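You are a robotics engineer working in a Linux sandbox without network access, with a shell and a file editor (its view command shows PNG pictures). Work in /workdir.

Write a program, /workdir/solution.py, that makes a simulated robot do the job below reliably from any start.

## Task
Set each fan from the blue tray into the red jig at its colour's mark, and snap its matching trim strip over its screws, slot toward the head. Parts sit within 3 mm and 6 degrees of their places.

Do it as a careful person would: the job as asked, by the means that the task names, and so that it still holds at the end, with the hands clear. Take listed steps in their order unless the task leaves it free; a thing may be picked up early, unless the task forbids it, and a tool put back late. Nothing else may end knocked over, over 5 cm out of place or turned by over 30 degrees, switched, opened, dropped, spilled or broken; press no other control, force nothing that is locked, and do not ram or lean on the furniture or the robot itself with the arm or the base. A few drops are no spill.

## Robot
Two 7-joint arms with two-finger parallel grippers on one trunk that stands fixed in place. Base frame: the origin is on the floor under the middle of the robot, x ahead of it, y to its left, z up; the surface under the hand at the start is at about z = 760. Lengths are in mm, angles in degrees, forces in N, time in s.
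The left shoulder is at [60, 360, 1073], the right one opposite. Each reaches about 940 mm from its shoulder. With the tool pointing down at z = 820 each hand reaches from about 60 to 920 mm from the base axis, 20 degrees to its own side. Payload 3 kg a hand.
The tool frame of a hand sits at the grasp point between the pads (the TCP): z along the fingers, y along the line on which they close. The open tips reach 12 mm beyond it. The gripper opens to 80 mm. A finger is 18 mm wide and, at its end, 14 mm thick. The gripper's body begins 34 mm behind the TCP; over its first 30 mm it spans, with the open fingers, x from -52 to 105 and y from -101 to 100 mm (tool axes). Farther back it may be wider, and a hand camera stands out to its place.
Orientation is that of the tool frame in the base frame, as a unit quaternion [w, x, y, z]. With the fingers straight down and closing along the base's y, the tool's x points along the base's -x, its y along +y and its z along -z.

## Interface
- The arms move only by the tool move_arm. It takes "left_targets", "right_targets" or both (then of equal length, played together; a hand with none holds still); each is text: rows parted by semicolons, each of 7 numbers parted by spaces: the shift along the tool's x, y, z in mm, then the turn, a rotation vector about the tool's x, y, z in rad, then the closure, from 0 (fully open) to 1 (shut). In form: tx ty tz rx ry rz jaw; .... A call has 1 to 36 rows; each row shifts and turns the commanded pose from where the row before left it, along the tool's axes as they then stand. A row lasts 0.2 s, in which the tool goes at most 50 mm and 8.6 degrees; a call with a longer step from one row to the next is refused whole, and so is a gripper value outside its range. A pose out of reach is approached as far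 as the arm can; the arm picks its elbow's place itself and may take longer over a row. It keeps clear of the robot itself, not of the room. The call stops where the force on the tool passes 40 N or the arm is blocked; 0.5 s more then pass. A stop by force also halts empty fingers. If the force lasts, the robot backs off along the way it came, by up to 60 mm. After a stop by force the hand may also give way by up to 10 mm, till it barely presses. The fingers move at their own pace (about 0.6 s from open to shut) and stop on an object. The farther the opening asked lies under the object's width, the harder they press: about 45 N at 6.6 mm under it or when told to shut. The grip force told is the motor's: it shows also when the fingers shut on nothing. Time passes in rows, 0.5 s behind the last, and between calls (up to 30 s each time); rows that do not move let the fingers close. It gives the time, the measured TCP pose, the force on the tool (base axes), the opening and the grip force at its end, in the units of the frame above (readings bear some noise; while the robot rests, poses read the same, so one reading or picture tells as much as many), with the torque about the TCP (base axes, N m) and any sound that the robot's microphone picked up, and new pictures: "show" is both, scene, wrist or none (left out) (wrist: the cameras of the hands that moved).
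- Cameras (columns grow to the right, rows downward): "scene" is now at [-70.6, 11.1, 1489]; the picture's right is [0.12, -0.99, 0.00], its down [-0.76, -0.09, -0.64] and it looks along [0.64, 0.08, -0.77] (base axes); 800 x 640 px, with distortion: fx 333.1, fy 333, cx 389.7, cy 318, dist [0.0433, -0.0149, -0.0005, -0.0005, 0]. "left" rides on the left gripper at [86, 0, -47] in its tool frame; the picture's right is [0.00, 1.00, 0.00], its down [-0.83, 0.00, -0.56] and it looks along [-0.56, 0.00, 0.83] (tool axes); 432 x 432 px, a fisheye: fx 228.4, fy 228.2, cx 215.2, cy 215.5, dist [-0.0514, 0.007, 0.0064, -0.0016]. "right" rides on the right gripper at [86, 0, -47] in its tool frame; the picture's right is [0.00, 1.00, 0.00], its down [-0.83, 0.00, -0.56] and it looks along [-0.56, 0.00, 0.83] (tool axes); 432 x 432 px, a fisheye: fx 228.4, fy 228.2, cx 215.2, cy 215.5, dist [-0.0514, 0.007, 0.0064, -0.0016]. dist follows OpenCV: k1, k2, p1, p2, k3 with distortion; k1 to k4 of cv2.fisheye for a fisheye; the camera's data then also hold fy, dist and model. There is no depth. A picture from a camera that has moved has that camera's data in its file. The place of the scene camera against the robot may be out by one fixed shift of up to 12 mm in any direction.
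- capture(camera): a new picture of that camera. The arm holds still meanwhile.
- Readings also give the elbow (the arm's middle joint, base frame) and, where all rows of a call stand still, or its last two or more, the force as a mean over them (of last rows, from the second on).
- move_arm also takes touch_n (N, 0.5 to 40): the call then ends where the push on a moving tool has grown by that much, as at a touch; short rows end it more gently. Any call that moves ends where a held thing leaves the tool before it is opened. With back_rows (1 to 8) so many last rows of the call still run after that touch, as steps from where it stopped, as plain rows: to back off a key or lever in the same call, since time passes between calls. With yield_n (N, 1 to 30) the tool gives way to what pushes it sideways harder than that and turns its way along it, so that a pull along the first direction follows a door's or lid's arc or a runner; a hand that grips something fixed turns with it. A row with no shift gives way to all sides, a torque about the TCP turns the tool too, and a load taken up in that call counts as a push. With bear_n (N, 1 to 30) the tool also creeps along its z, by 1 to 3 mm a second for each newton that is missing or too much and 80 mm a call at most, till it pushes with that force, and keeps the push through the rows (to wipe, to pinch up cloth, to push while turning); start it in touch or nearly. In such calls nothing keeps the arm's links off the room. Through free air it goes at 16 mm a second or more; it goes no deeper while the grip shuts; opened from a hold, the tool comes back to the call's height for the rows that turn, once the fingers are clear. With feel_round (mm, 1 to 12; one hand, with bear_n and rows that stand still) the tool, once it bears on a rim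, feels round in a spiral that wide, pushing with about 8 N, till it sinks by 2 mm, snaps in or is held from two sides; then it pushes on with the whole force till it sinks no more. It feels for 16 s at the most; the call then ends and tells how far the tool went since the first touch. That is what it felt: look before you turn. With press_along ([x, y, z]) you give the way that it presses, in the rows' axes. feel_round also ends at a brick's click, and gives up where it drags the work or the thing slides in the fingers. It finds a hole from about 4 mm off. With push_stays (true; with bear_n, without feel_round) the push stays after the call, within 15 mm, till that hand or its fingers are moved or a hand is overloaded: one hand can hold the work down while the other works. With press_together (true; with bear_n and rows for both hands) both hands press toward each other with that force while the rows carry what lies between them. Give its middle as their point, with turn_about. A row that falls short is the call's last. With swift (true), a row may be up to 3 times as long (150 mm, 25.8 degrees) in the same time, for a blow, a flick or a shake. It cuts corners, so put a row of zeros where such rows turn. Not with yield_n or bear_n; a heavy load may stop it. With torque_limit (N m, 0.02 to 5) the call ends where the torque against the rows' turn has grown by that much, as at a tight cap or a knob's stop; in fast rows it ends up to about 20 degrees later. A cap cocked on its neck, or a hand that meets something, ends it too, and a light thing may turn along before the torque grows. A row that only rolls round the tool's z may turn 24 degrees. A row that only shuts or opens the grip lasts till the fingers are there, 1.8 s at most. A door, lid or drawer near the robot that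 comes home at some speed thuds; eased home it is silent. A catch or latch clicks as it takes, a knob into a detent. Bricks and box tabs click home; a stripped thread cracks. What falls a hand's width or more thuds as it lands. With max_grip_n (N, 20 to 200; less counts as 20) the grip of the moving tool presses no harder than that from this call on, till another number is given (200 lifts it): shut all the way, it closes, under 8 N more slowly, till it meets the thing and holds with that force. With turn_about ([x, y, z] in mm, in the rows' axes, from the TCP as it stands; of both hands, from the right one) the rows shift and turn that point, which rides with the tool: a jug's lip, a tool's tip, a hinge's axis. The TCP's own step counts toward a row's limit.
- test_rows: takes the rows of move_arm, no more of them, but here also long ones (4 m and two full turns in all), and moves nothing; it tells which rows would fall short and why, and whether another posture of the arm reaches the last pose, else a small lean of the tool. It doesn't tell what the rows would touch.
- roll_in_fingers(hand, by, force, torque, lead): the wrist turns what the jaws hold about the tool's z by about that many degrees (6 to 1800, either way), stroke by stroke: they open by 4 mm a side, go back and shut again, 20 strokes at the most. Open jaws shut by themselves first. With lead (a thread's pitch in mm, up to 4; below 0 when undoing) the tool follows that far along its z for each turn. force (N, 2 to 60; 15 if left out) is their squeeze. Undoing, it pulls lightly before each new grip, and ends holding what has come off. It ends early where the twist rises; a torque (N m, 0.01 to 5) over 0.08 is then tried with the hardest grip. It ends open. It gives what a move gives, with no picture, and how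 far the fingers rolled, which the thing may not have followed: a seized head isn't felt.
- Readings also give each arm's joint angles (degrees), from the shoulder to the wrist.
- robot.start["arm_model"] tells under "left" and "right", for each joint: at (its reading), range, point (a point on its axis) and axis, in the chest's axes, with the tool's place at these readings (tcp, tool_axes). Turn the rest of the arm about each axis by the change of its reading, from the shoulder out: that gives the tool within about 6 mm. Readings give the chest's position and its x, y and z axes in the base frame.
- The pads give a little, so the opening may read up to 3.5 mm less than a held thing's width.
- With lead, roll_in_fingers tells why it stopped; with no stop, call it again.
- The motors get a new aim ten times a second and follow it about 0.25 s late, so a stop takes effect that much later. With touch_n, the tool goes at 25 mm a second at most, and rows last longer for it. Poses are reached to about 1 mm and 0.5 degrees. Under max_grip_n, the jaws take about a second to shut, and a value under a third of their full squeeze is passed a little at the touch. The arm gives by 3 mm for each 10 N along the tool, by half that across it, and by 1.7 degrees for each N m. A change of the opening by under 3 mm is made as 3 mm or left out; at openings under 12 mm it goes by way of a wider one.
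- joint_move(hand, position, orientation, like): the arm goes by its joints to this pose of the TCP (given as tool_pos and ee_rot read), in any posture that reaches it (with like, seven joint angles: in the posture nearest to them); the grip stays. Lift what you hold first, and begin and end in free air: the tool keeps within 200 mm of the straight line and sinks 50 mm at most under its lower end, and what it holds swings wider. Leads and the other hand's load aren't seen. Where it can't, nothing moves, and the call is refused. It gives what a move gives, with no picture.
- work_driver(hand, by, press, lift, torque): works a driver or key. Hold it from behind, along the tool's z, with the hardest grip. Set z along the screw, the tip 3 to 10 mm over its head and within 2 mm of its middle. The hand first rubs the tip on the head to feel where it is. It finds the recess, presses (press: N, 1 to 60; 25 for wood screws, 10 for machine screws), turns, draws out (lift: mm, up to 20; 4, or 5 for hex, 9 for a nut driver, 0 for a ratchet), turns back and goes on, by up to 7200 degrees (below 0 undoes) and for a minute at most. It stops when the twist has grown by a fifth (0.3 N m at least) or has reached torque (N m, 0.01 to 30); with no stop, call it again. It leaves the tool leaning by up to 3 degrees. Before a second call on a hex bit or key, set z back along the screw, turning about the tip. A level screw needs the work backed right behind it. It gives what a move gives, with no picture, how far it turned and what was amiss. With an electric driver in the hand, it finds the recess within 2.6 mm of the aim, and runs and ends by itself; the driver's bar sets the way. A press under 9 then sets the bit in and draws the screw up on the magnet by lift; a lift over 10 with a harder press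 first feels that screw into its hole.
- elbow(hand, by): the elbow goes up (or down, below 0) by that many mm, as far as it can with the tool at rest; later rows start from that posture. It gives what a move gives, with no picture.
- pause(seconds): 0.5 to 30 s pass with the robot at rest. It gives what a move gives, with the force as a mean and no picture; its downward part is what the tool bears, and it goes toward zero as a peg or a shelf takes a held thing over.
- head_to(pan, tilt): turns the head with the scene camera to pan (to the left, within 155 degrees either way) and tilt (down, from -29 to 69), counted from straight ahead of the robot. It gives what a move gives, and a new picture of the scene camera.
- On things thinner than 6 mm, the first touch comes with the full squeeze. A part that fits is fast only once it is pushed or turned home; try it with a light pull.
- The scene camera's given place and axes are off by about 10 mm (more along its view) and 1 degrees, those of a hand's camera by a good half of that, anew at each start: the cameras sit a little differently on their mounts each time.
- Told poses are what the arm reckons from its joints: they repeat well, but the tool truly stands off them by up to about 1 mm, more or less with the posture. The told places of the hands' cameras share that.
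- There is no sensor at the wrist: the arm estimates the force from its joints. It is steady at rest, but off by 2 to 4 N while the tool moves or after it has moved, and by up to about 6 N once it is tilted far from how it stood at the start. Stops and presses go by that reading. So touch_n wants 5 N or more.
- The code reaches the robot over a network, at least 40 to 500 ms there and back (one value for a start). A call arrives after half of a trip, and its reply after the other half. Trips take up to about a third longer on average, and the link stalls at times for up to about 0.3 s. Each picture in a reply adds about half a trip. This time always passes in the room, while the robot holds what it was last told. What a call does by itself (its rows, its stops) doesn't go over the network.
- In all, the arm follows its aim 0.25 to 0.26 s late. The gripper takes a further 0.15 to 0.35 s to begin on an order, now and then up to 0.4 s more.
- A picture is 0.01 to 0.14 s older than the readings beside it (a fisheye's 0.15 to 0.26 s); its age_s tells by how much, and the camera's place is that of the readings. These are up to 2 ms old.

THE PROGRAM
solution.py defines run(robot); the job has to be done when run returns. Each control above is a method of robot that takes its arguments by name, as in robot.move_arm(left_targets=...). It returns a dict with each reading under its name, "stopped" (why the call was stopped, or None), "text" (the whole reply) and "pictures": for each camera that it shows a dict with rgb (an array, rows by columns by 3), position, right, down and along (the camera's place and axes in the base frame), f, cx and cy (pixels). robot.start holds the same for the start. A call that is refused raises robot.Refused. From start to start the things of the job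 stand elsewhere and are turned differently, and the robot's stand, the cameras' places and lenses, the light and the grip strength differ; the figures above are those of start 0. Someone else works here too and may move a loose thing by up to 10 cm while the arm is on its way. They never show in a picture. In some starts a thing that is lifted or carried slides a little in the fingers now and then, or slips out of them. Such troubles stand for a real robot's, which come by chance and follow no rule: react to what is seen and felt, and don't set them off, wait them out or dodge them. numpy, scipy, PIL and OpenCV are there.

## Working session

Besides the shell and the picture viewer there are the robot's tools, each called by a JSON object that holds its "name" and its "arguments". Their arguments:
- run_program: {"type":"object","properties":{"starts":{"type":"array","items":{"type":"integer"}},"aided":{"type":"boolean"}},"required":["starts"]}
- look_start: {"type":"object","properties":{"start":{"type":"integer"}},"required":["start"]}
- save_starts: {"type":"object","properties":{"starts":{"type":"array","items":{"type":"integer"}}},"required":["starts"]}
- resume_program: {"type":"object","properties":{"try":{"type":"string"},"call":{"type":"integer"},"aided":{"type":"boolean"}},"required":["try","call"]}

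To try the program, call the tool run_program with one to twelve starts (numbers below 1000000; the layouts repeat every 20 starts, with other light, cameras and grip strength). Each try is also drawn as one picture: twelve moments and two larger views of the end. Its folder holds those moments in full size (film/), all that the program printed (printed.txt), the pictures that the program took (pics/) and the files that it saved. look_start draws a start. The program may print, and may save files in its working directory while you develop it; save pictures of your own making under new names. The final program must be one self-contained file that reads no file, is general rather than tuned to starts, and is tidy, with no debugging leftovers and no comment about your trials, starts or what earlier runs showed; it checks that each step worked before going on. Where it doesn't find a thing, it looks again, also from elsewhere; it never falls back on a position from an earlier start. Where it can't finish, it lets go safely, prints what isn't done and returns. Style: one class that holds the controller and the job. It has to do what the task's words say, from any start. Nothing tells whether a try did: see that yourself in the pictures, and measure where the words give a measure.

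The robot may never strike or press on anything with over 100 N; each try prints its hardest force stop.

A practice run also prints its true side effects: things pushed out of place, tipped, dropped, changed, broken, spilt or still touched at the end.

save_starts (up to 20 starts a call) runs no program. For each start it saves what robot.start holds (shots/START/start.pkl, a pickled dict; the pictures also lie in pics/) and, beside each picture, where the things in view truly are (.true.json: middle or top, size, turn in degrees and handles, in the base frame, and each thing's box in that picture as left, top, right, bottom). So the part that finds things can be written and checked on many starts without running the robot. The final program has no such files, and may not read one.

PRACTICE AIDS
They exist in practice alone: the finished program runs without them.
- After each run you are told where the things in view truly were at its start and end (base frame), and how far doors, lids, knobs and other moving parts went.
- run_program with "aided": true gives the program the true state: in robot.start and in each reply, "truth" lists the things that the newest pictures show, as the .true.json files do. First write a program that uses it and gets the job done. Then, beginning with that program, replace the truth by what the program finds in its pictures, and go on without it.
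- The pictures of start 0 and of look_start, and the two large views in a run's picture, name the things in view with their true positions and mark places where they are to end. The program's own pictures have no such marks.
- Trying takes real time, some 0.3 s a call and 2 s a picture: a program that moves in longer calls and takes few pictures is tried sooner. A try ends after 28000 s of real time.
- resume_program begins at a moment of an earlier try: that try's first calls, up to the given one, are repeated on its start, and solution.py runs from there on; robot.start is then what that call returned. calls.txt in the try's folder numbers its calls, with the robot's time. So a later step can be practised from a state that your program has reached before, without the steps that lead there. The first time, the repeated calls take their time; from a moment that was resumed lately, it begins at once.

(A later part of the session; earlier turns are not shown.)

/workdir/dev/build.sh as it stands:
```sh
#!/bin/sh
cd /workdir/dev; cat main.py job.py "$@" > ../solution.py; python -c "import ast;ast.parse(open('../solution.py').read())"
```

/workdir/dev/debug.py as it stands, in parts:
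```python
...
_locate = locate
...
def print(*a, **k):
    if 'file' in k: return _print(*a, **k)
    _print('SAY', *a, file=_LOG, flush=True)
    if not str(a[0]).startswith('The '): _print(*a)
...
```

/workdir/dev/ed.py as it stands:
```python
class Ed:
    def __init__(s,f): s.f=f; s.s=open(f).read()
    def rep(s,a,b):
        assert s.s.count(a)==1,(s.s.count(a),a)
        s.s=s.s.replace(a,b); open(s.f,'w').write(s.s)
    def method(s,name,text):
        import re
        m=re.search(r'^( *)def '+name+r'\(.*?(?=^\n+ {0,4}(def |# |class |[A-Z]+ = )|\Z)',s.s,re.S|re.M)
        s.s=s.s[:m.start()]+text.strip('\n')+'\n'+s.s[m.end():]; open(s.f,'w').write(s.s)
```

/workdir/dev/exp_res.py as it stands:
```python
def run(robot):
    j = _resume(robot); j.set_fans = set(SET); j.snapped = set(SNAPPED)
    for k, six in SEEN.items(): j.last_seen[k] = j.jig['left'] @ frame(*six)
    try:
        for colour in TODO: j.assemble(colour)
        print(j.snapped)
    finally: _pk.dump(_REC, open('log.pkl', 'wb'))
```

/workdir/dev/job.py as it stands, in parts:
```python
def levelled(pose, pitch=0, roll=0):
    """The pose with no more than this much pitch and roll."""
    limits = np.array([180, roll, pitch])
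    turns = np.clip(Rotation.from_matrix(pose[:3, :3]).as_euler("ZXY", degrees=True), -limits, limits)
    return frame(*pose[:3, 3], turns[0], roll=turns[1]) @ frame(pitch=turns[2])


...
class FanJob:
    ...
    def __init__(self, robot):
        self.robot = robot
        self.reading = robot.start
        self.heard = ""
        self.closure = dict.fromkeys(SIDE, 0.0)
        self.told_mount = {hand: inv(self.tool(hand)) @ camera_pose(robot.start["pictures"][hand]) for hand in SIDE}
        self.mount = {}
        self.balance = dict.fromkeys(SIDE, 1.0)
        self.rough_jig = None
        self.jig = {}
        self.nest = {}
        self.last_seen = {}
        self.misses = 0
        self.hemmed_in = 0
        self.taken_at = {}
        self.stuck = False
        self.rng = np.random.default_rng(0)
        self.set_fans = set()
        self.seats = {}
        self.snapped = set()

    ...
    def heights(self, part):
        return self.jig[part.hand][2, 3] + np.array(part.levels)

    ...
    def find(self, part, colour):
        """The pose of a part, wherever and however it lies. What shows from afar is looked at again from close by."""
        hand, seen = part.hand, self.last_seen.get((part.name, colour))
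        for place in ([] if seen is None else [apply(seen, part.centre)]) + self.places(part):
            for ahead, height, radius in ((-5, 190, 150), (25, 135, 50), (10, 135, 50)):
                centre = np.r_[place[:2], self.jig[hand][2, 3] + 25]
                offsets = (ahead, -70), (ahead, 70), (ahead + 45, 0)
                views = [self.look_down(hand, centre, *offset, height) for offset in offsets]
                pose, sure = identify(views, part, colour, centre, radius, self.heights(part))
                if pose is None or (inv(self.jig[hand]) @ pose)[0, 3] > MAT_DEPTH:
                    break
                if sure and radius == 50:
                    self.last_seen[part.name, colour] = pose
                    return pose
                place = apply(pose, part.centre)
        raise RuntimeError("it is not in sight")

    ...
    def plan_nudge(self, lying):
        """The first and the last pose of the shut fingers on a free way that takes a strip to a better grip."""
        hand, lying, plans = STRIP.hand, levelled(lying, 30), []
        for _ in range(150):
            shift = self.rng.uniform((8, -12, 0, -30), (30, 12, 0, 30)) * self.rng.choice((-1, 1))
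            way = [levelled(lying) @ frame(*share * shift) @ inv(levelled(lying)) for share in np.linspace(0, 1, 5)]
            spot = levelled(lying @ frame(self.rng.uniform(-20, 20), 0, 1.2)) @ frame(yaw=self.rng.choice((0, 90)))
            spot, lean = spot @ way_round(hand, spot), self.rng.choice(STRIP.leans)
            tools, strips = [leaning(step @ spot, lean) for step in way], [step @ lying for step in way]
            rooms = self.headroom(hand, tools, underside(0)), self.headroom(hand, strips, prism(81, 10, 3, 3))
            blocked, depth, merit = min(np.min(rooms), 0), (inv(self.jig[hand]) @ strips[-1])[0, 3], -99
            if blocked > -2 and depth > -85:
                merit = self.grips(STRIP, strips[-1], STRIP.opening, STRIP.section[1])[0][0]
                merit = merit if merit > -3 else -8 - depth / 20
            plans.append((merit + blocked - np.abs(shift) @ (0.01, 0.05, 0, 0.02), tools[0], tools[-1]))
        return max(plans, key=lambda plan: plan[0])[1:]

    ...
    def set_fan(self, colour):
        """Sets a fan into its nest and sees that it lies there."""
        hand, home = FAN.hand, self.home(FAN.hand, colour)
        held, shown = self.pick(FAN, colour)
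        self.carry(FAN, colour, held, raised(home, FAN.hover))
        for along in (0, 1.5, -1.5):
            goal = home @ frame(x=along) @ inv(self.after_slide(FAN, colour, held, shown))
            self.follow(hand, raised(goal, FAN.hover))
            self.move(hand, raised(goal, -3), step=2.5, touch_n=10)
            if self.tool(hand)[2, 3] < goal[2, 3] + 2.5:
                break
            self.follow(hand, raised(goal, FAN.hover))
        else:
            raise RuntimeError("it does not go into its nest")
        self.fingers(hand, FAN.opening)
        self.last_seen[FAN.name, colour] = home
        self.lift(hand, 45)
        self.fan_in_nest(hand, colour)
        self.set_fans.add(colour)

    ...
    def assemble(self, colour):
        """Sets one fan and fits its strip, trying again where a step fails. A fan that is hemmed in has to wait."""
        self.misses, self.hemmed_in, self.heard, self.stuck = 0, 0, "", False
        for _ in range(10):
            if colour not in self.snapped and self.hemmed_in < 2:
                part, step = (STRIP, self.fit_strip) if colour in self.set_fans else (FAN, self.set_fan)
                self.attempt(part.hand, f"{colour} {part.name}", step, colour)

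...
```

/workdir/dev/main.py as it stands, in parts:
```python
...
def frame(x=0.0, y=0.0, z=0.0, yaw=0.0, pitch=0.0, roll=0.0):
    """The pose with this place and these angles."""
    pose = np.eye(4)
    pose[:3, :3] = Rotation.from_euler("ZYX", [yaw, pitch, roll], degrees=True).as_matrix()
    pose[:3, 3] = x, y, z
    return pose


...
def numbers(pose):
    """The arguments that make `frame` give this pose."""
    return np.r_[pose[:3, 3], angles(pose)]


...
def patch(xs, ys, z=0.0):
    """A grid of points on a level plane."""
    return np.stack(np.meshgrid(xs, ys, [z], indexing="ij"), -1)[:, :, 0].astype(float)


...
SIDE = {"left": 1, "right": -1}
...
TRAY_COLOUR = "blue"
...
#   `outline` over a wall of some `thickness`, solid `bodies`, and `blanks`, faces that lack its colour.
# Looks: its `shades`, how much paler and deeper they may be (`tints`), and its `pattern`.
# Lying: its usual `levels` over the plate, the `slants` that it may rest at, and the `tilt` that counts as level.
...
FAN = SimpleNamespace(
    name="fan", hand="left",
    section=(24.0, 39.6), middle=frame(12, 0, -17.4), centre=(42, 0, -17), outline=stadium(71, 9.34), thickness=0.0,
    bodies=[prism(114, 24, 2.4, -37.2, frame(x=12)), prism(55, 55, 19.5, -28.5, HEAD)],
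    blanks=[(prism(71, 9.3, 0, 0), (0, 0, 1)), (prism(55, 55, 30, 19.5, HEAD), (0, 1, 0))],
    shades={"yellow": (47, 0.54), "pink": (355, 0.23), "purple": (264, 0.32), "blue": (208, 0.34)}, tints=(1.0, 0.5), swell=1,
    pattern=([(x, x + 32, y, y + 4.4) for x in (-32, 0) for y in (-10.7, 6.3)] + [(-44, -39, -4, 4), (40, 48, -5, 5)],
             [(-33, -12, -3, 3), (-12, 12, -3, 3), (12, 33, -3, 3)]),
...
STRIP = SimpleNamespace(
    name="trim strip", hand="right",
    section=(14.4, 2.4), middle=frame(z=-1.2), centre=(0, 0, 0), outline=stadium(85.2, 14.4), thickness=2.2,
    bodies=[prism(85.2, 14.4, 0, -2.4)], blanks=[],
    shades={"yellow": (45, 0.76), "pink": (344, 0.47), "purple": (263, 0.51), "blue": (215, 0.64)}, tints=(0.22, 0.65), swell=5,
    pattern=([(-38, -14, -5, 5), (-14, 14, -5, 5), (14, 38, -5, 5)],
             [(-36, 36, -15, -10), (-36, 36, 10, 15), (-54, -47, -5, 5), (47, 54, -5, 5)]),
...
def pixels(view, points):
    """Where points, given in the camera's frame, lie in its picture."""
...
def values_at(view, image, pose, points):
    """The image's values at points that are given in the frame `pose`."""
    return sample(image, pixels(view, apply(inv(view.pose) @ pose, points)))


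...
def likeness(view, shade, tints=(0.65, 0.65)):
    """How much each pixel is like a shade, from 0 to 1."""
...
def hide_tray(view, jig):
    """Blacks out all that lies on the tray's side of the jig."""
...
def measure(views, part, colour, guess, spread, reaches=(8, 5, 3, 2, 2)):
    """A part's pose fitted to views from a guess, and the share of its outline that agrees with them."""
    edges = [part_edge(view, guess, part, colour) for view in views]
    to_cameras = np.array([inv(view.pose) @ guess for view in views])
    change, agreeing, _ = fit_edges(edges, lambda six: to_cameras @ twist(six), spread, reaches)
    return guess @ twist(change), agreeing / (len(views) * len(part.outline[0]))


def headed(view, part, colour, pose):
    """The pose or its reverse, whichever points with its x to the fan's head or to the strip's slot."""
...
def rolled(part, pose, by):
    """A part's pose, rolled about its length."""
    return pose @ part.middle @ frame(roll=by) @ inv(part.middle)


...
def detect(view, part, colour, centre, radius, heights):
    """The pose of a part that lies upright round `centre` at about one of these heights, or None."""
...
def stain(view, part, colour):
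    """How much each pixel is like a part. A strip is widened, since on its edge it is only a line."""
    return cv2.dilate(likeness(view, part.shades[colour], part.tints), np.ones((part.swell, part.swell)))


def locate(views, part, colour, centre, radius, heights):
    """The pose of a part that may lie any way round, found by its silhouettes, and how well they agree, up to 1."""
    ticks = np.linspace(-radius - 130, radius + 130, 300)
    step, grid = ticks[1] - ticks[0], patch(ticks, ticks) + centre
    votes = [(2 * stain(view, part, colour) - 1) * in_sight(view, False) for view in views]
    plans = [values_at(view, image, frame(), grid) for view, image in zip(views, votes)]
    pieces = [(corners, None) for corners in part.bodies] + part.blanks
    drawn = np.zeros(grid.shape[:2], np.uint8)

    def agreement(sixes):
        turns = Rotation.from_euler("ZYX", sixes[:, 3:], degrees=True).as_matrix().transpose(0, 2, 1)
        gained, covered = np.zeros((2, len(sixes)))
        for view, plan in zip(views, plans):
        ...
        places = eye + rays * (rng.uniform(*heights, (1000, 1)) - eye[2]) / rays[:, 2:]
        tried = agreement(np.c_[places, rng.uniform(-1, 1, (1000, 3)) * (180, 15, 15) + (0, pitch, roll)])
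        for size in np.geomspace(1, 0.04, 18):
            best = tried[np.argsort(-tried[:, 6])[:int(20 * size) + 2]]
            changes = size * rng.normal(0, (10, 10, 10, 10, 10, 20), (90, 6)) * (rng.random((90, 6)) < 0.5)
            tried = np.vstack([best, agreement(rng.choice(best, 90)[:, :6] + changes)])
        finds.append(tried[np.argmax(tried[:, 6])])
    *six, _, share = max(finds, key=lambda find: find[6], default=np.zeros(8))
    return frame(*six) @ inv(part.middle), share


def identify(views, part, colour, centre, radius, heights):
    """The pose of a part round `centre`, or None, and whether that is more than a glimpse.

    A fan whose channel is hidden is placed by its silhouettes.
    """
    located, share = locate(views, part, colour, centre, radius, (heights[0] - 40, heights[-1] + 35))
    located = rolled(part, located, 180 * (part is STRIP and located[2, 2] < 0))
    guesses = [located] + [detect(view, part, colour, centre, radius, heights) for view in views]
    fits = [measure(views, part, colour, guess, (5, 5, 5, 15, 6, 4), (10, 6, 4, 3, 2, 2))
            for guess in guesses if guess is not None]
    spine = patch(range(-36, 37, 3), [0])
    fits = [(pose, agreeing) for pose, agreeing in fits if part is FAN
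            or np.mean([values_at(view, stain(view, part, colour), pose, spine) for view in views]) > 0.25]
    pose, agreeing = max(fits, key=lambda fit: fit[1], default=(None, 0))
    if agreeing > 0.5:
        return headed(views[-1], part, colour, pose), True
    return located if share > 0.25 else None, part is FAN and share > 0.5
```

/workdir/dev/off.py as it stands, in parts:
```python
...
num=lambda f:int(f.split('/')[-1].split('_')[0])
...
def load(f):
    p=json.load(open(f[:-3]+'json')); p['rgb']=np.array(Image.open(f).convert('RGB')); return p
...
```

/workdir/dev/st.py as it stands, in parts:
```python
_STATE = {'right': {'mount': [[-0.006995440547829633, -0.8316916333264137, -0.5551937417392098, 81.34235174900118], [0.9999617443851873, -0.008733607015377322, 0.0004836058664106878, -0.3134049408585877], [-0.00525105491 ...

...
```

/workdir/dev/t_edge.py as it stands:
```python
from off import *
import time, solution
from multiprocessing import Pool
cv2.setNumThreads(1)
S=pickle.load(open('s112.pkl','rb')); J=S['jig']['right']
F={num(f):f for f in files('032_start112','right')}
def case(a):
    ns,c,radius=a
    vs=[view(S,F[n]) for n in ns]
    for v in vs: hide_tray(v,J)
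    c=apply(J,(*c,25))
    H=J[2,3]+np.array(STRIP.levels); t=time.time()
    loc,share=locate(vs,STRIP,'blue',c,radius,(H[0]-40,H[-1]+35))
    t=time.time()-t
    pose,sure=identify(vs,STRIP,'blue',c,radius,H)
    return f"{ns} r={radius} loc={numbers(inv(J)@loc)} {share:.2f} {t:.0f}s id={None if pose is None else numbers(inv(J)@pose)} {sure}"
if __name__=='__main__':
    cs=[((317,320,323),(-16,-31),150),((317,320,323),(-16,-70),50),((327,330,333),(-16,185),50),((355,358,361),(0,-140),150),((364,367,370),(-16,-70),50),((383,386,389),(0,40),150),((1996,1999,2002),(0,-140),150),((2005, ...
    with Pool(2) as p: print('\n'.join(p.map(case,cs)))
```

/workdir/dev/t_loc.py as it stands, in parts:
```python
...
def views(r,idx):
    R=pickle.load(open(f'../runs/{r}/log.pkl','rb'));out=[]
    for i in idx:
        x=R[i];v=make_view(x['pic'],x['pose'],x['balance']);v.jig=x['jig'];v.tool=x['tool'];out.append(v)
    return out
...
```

View /workdir/view/sheet.png

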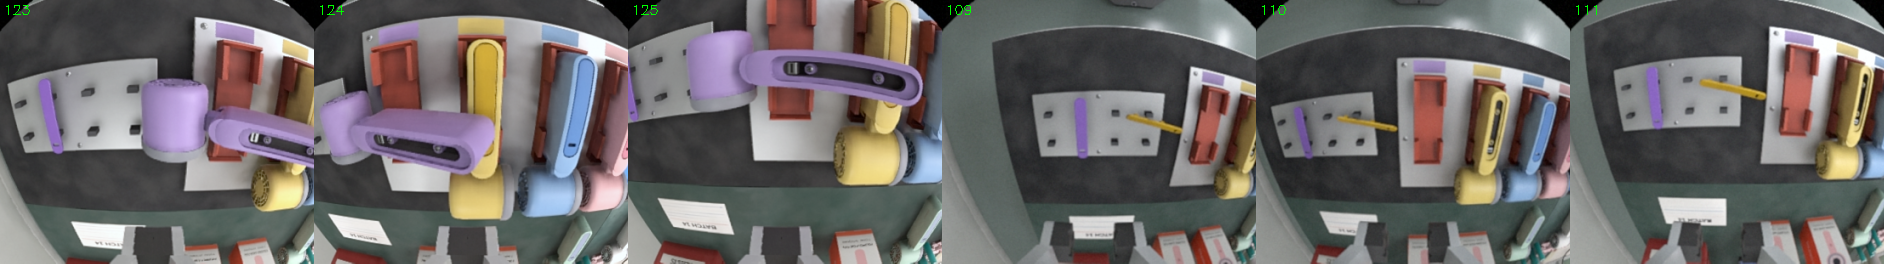

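```bash
cd /workdir/dev; cat > /tmp/e.py <<'EOF'
from ed import Ed
m=Ed('main.py')
m.method('stain','''def stain(view, part, colour, swell):
    """How much each pixel is like a part, widened to `swell` pixels."""
    return cv2.dilate(likeness(view, part.shades[colour], part.tints), np.ones((swell, swell)))
''')
m.rep("def locate(views, part, colour, centre, radius, heights):","def locate(views, part, colour, centre, radius, heights, swell):")
m.rep("(2 * stain(view, part, colour) - 1)","(2 * stain(view, part, colour, swell) - 1)")
m.rep("    return frame(*six) @ inv(part.middle), share\n","""    pose = frame(*six) @ inv(part.middle)
    return rolled(part, pose, 180 * (part is STRIP and pose[2, 2] < 0)), share
""")
m.rep("swell=1,","swells=(1,),")
m.rep("swell=5,","swells=(1, 5),")
s=m.s
a=s.index("    located, share = locate(views"); 
m.s=s[:a]+'''    span = heights[0] - 40, heights[-1] + 35
    finds = [locate(views, part, colour, centre, radius, span, swell) for swell in part.swells]
    guesses = [pose for pose, _ in finds] + [detect(view, part, colour, centre, radius, heights) for view in views]
    fits = [measure(views, part, colour, guess, (5, 5, 5, 15, 6, 4), (10, 6, 4, 3, 2, 2))
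            for guess in guesses if guess is not None]
    stains, spine = [stain(view, part, colour, part.swells[-1]) for view in views], patch(range(-36, 37, 3), [0])
    for pose, agreeing in sorted(fits, key=lambda fit: -fit[1]):
        coloured = np.mean([values_at(view, image, pose, spine) for view, image in zip(views, stains)])
        if agreeing > 0.5 and (part is FAN or coloured > 0.25):
            return headed(views[-1], part, colour, pose), True
    located, share = next((find for find in finds if find[1] > 0.25), (None, 0))
    return located, part is FAN and share > 0.5
'''
open('main.py','w').write(m.s)
m=Ed('main.py')
m.rep("# Looks: its `shades`, how much paler and deeper they may be (`tints`), and its `pattern`.","""# Looks: its `shades`, how much paler and deeper they may be (`tints`), its `pattern`, and the `swells` that make it
#   show even where it is only a line in the picture.""")
m.rep('''"blue": (208, 0.34)}, tints=(1.0, 0.5), swells=(1,),''','''"blue": (208, 0.34)},
    tints=(1.0, 0.5), swells=(1,),''')
m.rep('''"blue": (215, 0.64)}, tints=(0.22, 0.65), swells=(1, 5),''','''"blue": (215, 0.64)},
    tints=(0.22, 0.65), swells=(1, 5),''')
j=Ed('job.py')
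j.rep('''                pose, sure = identify(''','''                for view in views if part is STRIP and colour == TRAY_COLOUR else ():
                    hide_tray(view, self.jig[hand])
                pose, sure = identify(''')
j.rep('''        raise RuntimeError("it is not in sight")''','''        self.dead_ends += 1
        raise RuntimeError("it is not in sight")''')
j.rep('''            raise RuntimeError("it does not go into its nest")''','''            self.dead_ends += 1
            raise RuntimeError("it does not go into its nest")''')
j.rep("trying again where a step fails. A fan that is hemmed in has to wait.","trying again where a step fails. After two dead ends it has to wait.")
j.rep("STRIP.hand, levelled(lying, 30), []","STRIP.hand, levelled(frame(*numbers(lying)[:5]), 30), []")
open('job.py','w').write(j.s.replace('hemmed_in','dead_ends'))
d=Ed('debug.py')
d.rep('''def locate(views, part, colour, centre, radius, heights):
    pose, share = _locate(views, part, colour, centre, radius, heights)''','''def locate(views, part, colour, centre, radius, heights, swell):
    pose, share = _locate(views, part, colour, centre, radius, heights, swell)''')
EOF
PYTHONPATH=. python /tmp/e.py; ./build.sh; awk 'length>120' main.py job.py; sed -i 's/(H\[0\]-40,H\[-1\]+35))/(H[0]-40,H[-1]+35),5)/' t_edge.py; python t_edge.py | sed 's/loc=.*id=/id=/'; python t_reg.py 030_start89 028_start93
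python - <<'EOF'
from off import *
caps=[l.split()[0] for l in open('../runs/032_start112/calls.txt') if 'capture' in l]
ps=sorted(num(f) for f in glob.glob('../runs/032_start112/pics/*.png') if num(f)>0)
print(len(caps),len(ps),caps[ps.index(317)],caps[ps.index(1993)])
S=pickle.load(open('s112.pkl','rb'))
st=open('st.py').read(); st='_STATE = '+repr({h:{k:np.asarray(S[k][h]).tolist() for k in S} for h in SIDE})+st[st.index('\n'):]
open('st.py','w').write(st)
EOF
cat > cfg.py <<'EOF'
SET=['pink','blue']; SNAPPED=['pink']; TODO=['blue']; SEEN={('trim strip','blue'):(-16,-31,45,90)}
EOF
./build.sh debug.py cfg.py st.py exp_res.py
```

```text
(317, 320, 323) r=150 id=[-14.6 -73.9  14.9  79.2  -3.4 104.6] True
(317, 320, 323) r=50 id=[-14.7 -73.5  15.2  79.   -2.7 105.4] True
(327, 330, 333) r=50 id=None False
(355, 358, 361) r=150 id=[ -12.3  -78.    -7.3 -118.9  -47.6   89.4] False
(364, 367, 370) r=50 id=[-13.2 -73.9  17.7  78.9  -1.1  89.1] True
(383, 386, 389) r=150 id=[-14.7 -73.8  15.7  79.3  -4.3 100.1] True
(1996, 1999, 2002) r=150 id=None False
(2005, 2008, 2011) r=50 id=[ -16.6  -63.    16.3 -120.8    3.5  -81.4] True
28
028_start93 fan purple 123 r50 old True [   1  -73   41  -93   22 -167] new True [ -7 -87  74 -89  22  -2]
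1015 1015 277 1918
```

{"name": "resume_program", "arguments": {"try": "032_start112", "call": 274, "aided": true}}

```text
start 112: the program ran to its end; ended at 669 s after 118 calls; force stops 0; side effects: none; picture: runs/033_start112/film.png
truly, at the start (base frame, mm): pink tray fan middle [497.0, 305.0, 789.0], turned -5.0 degrees; blue tray fan middle [509.0, 452.0, 789.0], turned -5.0 degrees; yellow tray fan middle [491.0, 231.0, 789.0], turned -5.0 degrees; purple tray fan middle [503.0, 379.0, 789.0], turned -5.0 degrees; pink trim strip middle [495.0, -253.0, 777.0], turned 0.0 degrees; blue trim strip middle [495.0, -341.0, 777.0], turned 0.0 degrees; yellow trim strip middle [495.0, -209.0, 777.0], turned 0.0 degrees; purple trim strip middle [495.0, -297.0, 777.0], turned 0.0 degrees; carton flap middle [777.0, -110.0, 950.0], turned to -0.0 degrees (shut 0.0, open 150.0); fan carton middle [780.0, -110.0, 855.0], turned -90.0 degrees; trim strip middle [715.0, 140.0, 801.0], turned 0.0 degrees; fan tray middle [501.0, 342.0, 767.0], turned -95.0 degrees; trim strip middle [715.0, 315.0, 801.0], turned 0.0 degrees; finished hand fan middle [726.0, 140.0, 783.0], turned 0.0 degrees; batch card middle [720.0, -270.0, 760.0], turned -90.0 degrees; carton flap middle [832.0, 0.0, 979.0], turned to 125.0 degrees (shut 0.0, open 150.0)
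truly, at the end (base frame, mm): pink tray fan middle [518.0, 114.0, 797.0], turned 0.0 degrees; blue tray fan middle [518.0, 38.0, 797.0], turned 0.0 degrees; yellow tray fan middle [491.0, 231.0, 789.0], turned -5.0 degrees; purple tray fan middle [503.0, 379.0, 789.0], turned -5.0 degrees; pink trim strip middle [477.0, 114.0, 813.0], turned 0.0 degrees; blue trim strip middle [477.0, 38.0, 813.0], turned 0.0 degrees; yellow trim strip middle [495.0, -209.0, 777.0], turned 0.0 degrees; purple trim strip middle [495.0, -297.0, 777.0], turned 0.0 degrees; trim strip middle [715.0, 140.0, 801.0], turned 0.0 degrees; fan tray middle [501.0, 342.0, 767.0], turned -95.0 degrees; finished hand fan middle [726.0, 140.0, 783.0], turned 0.0 degrees; fan carton middle [780.0, 0.0, 855.0], turned -90.0 degrees; trim strip middle [715.0, 315.0, 801.0], turned 0.0 degrees; fan carton middle [780.0, -110.0, 855.0], turned -90.0 degrees; finished hand fan middle [726.0, 315.0, 783.0], turned 0.0 degrees; carton flap middle [777.0, -110.0, 950.0], turned to -0.0 degrees (shut 0.0, open 150.0)
truly, parts that move: carton flap turns from 0 (shut) to 150 (open) degrees: -0 at the start, -0 to -0 on the way, -0 at the end; carton flap turns from 0 (shut) to 150 (open) degrees: 125 at the start, 125 to 125 on the way, 125 at the end; carton flap turns from 0 (shut) to 150 (open) degrees: -0 at the start, -0 to 125 on the way, -0 at the end; top pedestal drawer slides from 0 (shut) to 455 (open) mm: 0 at the start, 0 to 0 on the way, 0 at the end; fan head turns from 0 (shut) to 80 (open) degrees: 0 at the start, 0 to 0 on the way, 0 at the end; fan impeller turns from 0 (shut) to 360 (open) degrees: 0 at the start, 0 to 0 on the way, 0 at the end; fan head turns from 0 (shut) to 80 (open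) degrees: 0 at the start, 0 to 0 on the way, 0 at the end; fan head turns from 0 (shut) to 80 (open) degrees: 0 at the start, 0 to 0 on the way, 0 at the end
{'pink', 'blue'}
```

```bash
cd /workdir/dev; ./build.sh; python dg.py '033*' v
```

```text
== 033_start112
    id 5 -15 -73 17 -102 -3 -111
      nudge -18 -87 36 F 0 2 2 stop
      nudge -22 -95 36 F 1 5 8 
    id 11 -19 -82 16 81 -1 110
      nudge -24 -100 36 F 0 1 2 stop
      nudge -19 -88 36 F -2 -2 7 
    id 17 -15 -66 18 -91 -2 -90
      nudge -17 -60 36 F 0 2 2 stop
      nudge -18 -73 36 F 2 5 8 
    id 23 -30 -80 16 85 4 -14
      take w=13.3
  {'pink', 'blue'}
```

```bash
cd /workdir/dev; cat > /tmp/e.py <<'EOF'
from ed import Ed
j=Ed('job.py')
j.rep('''        hand, lying, plans = STRIP.hand, levelled(frame(*numbers(lying)[:5]), 30), []
''','''        on_edge = abs(lying[2, 1]) > 0.85
        costs = 0.01, -0.3 if on_edge else 0.05, 0, 0.02
        hand, lying, plans = STRIP.hand, levelled(frame(*numbers(lying)[:5]), 30), []
''')
j.rep("np.abs(shift) @ (0.01, 0.05, 0, 0.02)","np.abs(shift) @ costs")
j.rep('''"""The first and the last pose of the shut fingers on a free way that takes a strip to a better grip."""''','''"""The first and the last pose of the shut fingers on a free way that takes a strip to a better grip.

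        A strip that stands on its edge is drawn sideways, so that it topples.
        """''')
EOF
PYTHONPATH=. python /tmp/e.py; ./build.sh debug.py cfg.py st.py exp_res.py
```

```text
(no output)
```

{"name": "resume_program", "arguments": {"try": "032_start112", "call": 274, "aided": true}}

```text
start 112: the program ran to its end; ended at 588 s after 74 calls; force stops 0; side effects: none; picture: runs/034_start112/film.png
truly, at the start (base frame, mm): pink tray fan middle [497.0, 305.0, 789.0], turned -5.0 degrees; blue tray fan middle [509.0, 452.0, 789.0], turned -5.0 degrees; yellow tray fan middle [491.0, 231.0, 789.0], turned -5.0 degrees; purple tray fan middle [503.0, 379.0, 789.0], turned -5.0 degrees; pink trim strip middle [495.0, -253.0, 777.0], turned 0.0 degrees; blue trim strip middle [495.0, -341.0, 777.0], turned 0.0 degrees; yellow trim strip middle [495.0, -209.0, 777.0], turned 0.0 degrees; purple trim strip middle [495.0, -297.0, 777.0], turned 0.0 degrees; carton flap middle [777.0, -110.0, 950.0], turned to -0.0 degrees (shut 0.0, open 150.0); fan carton middle [780.0, -110.0, 855.0], turned -90.0 degrees; trim strip middle [715.0, 140.0, 801.0], turned 0.0 degrees; fan tray middle [501.0, 342.0, 767.0], turned -95.0 degrees; trim strip middle [715.0, 315.0, 801.0], turned 0.0 degrees; finished hand fan middle [726.0, 140.0, 783.0], turned 0.0 degrees; batch card middle [720.0, -270.0, 760.0], turned -90.0 degrees; carton flap middle [832.0, 0.0, 979.0], turned to 125.0 degrees (shut 0.0, open 150.0)
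truly, at the end (base frame, mm): pink tray fan middle [518.0, 114.0, 797.0], turned 0.0 degrees; blue tray fan middle [518.0, 38.0, 797.0], turned 0.0 degrees; yellow tray fan middle [491.0, 231.0, 789.0], turned -5.0 degrees; purple tray fan middle [503.0, 379.0, 789.0], turned -5.0 degrees; pink trim strip middle [477.0, 114.0, 813.0], turned 0.0 degrees; blue trim strip middle [477.0, 38.0, 813.0], turned 0.0 degrees; yellow trim strip middle [495.0, -209.0, 777.0], turned 0.0 degrees; purple trim strip middle [495.0, -297.0, 777.0], turned 0.0 degrees; trim strip middle [715.0, 140.0, 801.0], turned 0.0 degrees; fan tray middle [501.0, 342.0, 767.0], turned -95.0 degrees; finished hand fan middle [726.0, 140.0, 783.0], turned 0.0 degrees; fan carton middle [780.0, 0.0, 855.0], turned -90.0 degrees; trim strip middle [715.0, 315.0, 801.0], turned 0.0 degrees; fan carton middle [780.0, -110.0, 855.0], turned -90.0 degrees; finished hand fan middle [726.0, 315.0, 783.0], turned 0.0 degrees; carton flap middle [777.0, -110.0, 950.0], turned to -0.0 degrees (shut 0.0, open 150.0)
truly, parts that move: carton flap turns from 0 (shut) to 150 (open) degrees: -0 at the start, -0 to -0 on the way, -0 at the end; carton flap turns from 0 (shut) to 150 (open) degrees: 125 at the start, 125 to 125 on the way, 125 at the end; carton flap turns from 0 (shut) to 150 (open) degrees: -0 at the start, -0 to -0 on the way, -0 at the end; fan impeller turns from 0 (shut) to 360 (open) degrees: 0 at the start, 0 to 0 on the way, 0 at the end; fan head turns from 0 (shut) to 80 (open) degrees: 0 at the start, 0 to 0 on the way, 0 at the end; top pedestal drawer slides from 0 (shut) to 455 (open) mm: 0 at the start, 0 to 0 on the way, 0 at the end
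{'pink', 'blue'}
```

```bash
cd /workdir/dev; ./build.sh; python dg.py '034*' v; diff solution_v7.py ../solution.py | grep '^>' | cut -c1-130; awk 'length>120' ../solution.py
```

```text
== 034_start112
    id 5 -15 -73 17 -101 1 -110
      nudge -15 -58 36 F 0 3 2 stop
      nudge -23 -67 28 F 1 0 2 
    id 11 -18 -76 15 79 5 -12
      take w=13.3
  {'pink', 'blue'}
> TRAY_COLOUR = "blue"
> # Looks: its `shades`, how much paler and deeper they may be (`tints`), its `pattern`, and the `swells` that make it
> #   show even where it is only a line in the picture.
>     shades={"yellow": (47, 0.54), "pink": (355, 0.23), "purple": (264, 0.32), "blue": (208, 0.34)},
>     tints=(1.0, 0.5), swells=(1,),
>     shades={"yellow": (45, 0.76), "pink": (344, 0.47), "purple": (263, 0.51), "blue": (215, 0.64)},
>     tints=(0.22, 0.65), swells=(1, 5),
>     levels=(0, 13, 50), slants=((0, 0), (0, 50), (0, -50), (0, 90), (45, 0), (75, 0)), tilt=(16, 25),
> def hide_tray(view, jig):
>     """Blacks out all that lies on the tray's side of the jig."""
>     corners = [(999, 150, 15), (-999, 150, 15), (-999, -999, 15), (999, -999, 15), (999, 150, 15)]
>     border = np.vstack([np.linspace(one, other, 200) for one, other in zip(corners, corners[1:])])
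>     spots = np.int32(pixels(view, apply(inv(view.pose) @ jig, border)))
>     hidden = cv2.fillPoly(np.zeros(view.rgb.shape[:2], np.uint8), [spots], 1) == 0
>     view.rgb[hidden] = view.hsv[hidden] = 0
> 
> 
> def stain(view, part, colour, swell):
>     """How much each pixel is like a part, widened to `swell` pixels."""
>     return cv2.dilate(likeness(view, part.shades[colour], part.tints), np.ones((swell, swell)))
> 
> 
> def locate(views, part, colour, centre, radius, heights, swell):
>     votes = [(2 * stain(view, part, colour, swell) - 1) * in_sight(view, False) for view in views]
>     likely = grid[(cv2.blur(plans[0], (3, 3)) > 0.1) & (norm(grid - centre, axis=2) < radius)]
>     pose = frame(*six) @ inv(part.middle)
>     return rolled(part, pose, 180 * (part is STRIP and pose[2, 2] < 0)), share
>     span = heights[0] - 40, heights[-1] + 35
>     finds = [locate(views, part, colour, centre, radius, span, swell) for swell in part.swells]
>     guesses = [pose for pose, _ in finds] + [detect(view, part, colour, centre, radius, heights) for view in views]
>     stains, spine = [stain(view, part, colour, part.swells[-1]) for view in views], patch(range(-36, 37, 3), [0])
>     for pose, agreeing in sorted(fits, key=lambda fit: -fit[1]):
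>         coloured = np.mean([values_at(view, image, pose, spine) for view, image in zip(views, stains)])
>         if agreeing > 0.5 and (part is FAN or coloured > 0.25):
>             return headed(views[-1], part, colour, pose), True
>     located, share = next((find for find in finds if find[1] > 0.25), (None, 0))
>     return located, part is FAN and share > 0.5
>         self.dead_ends = 0
>                 for view in views if part is STRIP and colour == TRAY_COLOUR else ():
>                     hide_tray(view, self.jig[hand])
>         self.dead_ends += 1
>         """The first and the last pose of the shut fingers on a free way that takes a strip to a better grip.
> 
>         A strip that stands on its edge is drawn sideways, so that it topples.
>         """
>         on_edge = abs(lying[2, 1]) > 0.85
>         costs = 0.01, -0.3 if on_edge else 0.05, 0, 0.02
>         hand, lying, plans = STRIP.hand, levelled(frame(*numbers(lying)[:5]), 30), []
>             plans.append((merit + blocked - np.abs(shift) @ costs, tools[0], tools[-1]))
>                 self.dead_ends += 1
>             self.dead_ends += 1
>         """Sets one fan and fits its strip, trying again where a step fails. After two dead ends it has to wait."""
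>         self.misses, self.dead_ends, self.heard, self.stuck = 0, 0, "", False
>             if colour not in self.snapped and self.dead_ends < 2:
```

```bash
cd /workdir/dev; cat build.sh; ./build.sh; wc /workdir/solution.py; python -c "import ast;ast.parse(open('/workdir/solution.py').read())"; ls /workdir; ls /workdir/tries 2>/dev/null | tail -5
```

```text
#!/bin/sh
cd /workdir/dev; cat main.py job.py "$@" > ../solution.py; python -c "import ast;ast.parse(open('../solution.py').read())"
 1104  7292 57480 /workdir/solution.py
dev
pics
runs
shots
solution.py
start0
view
```

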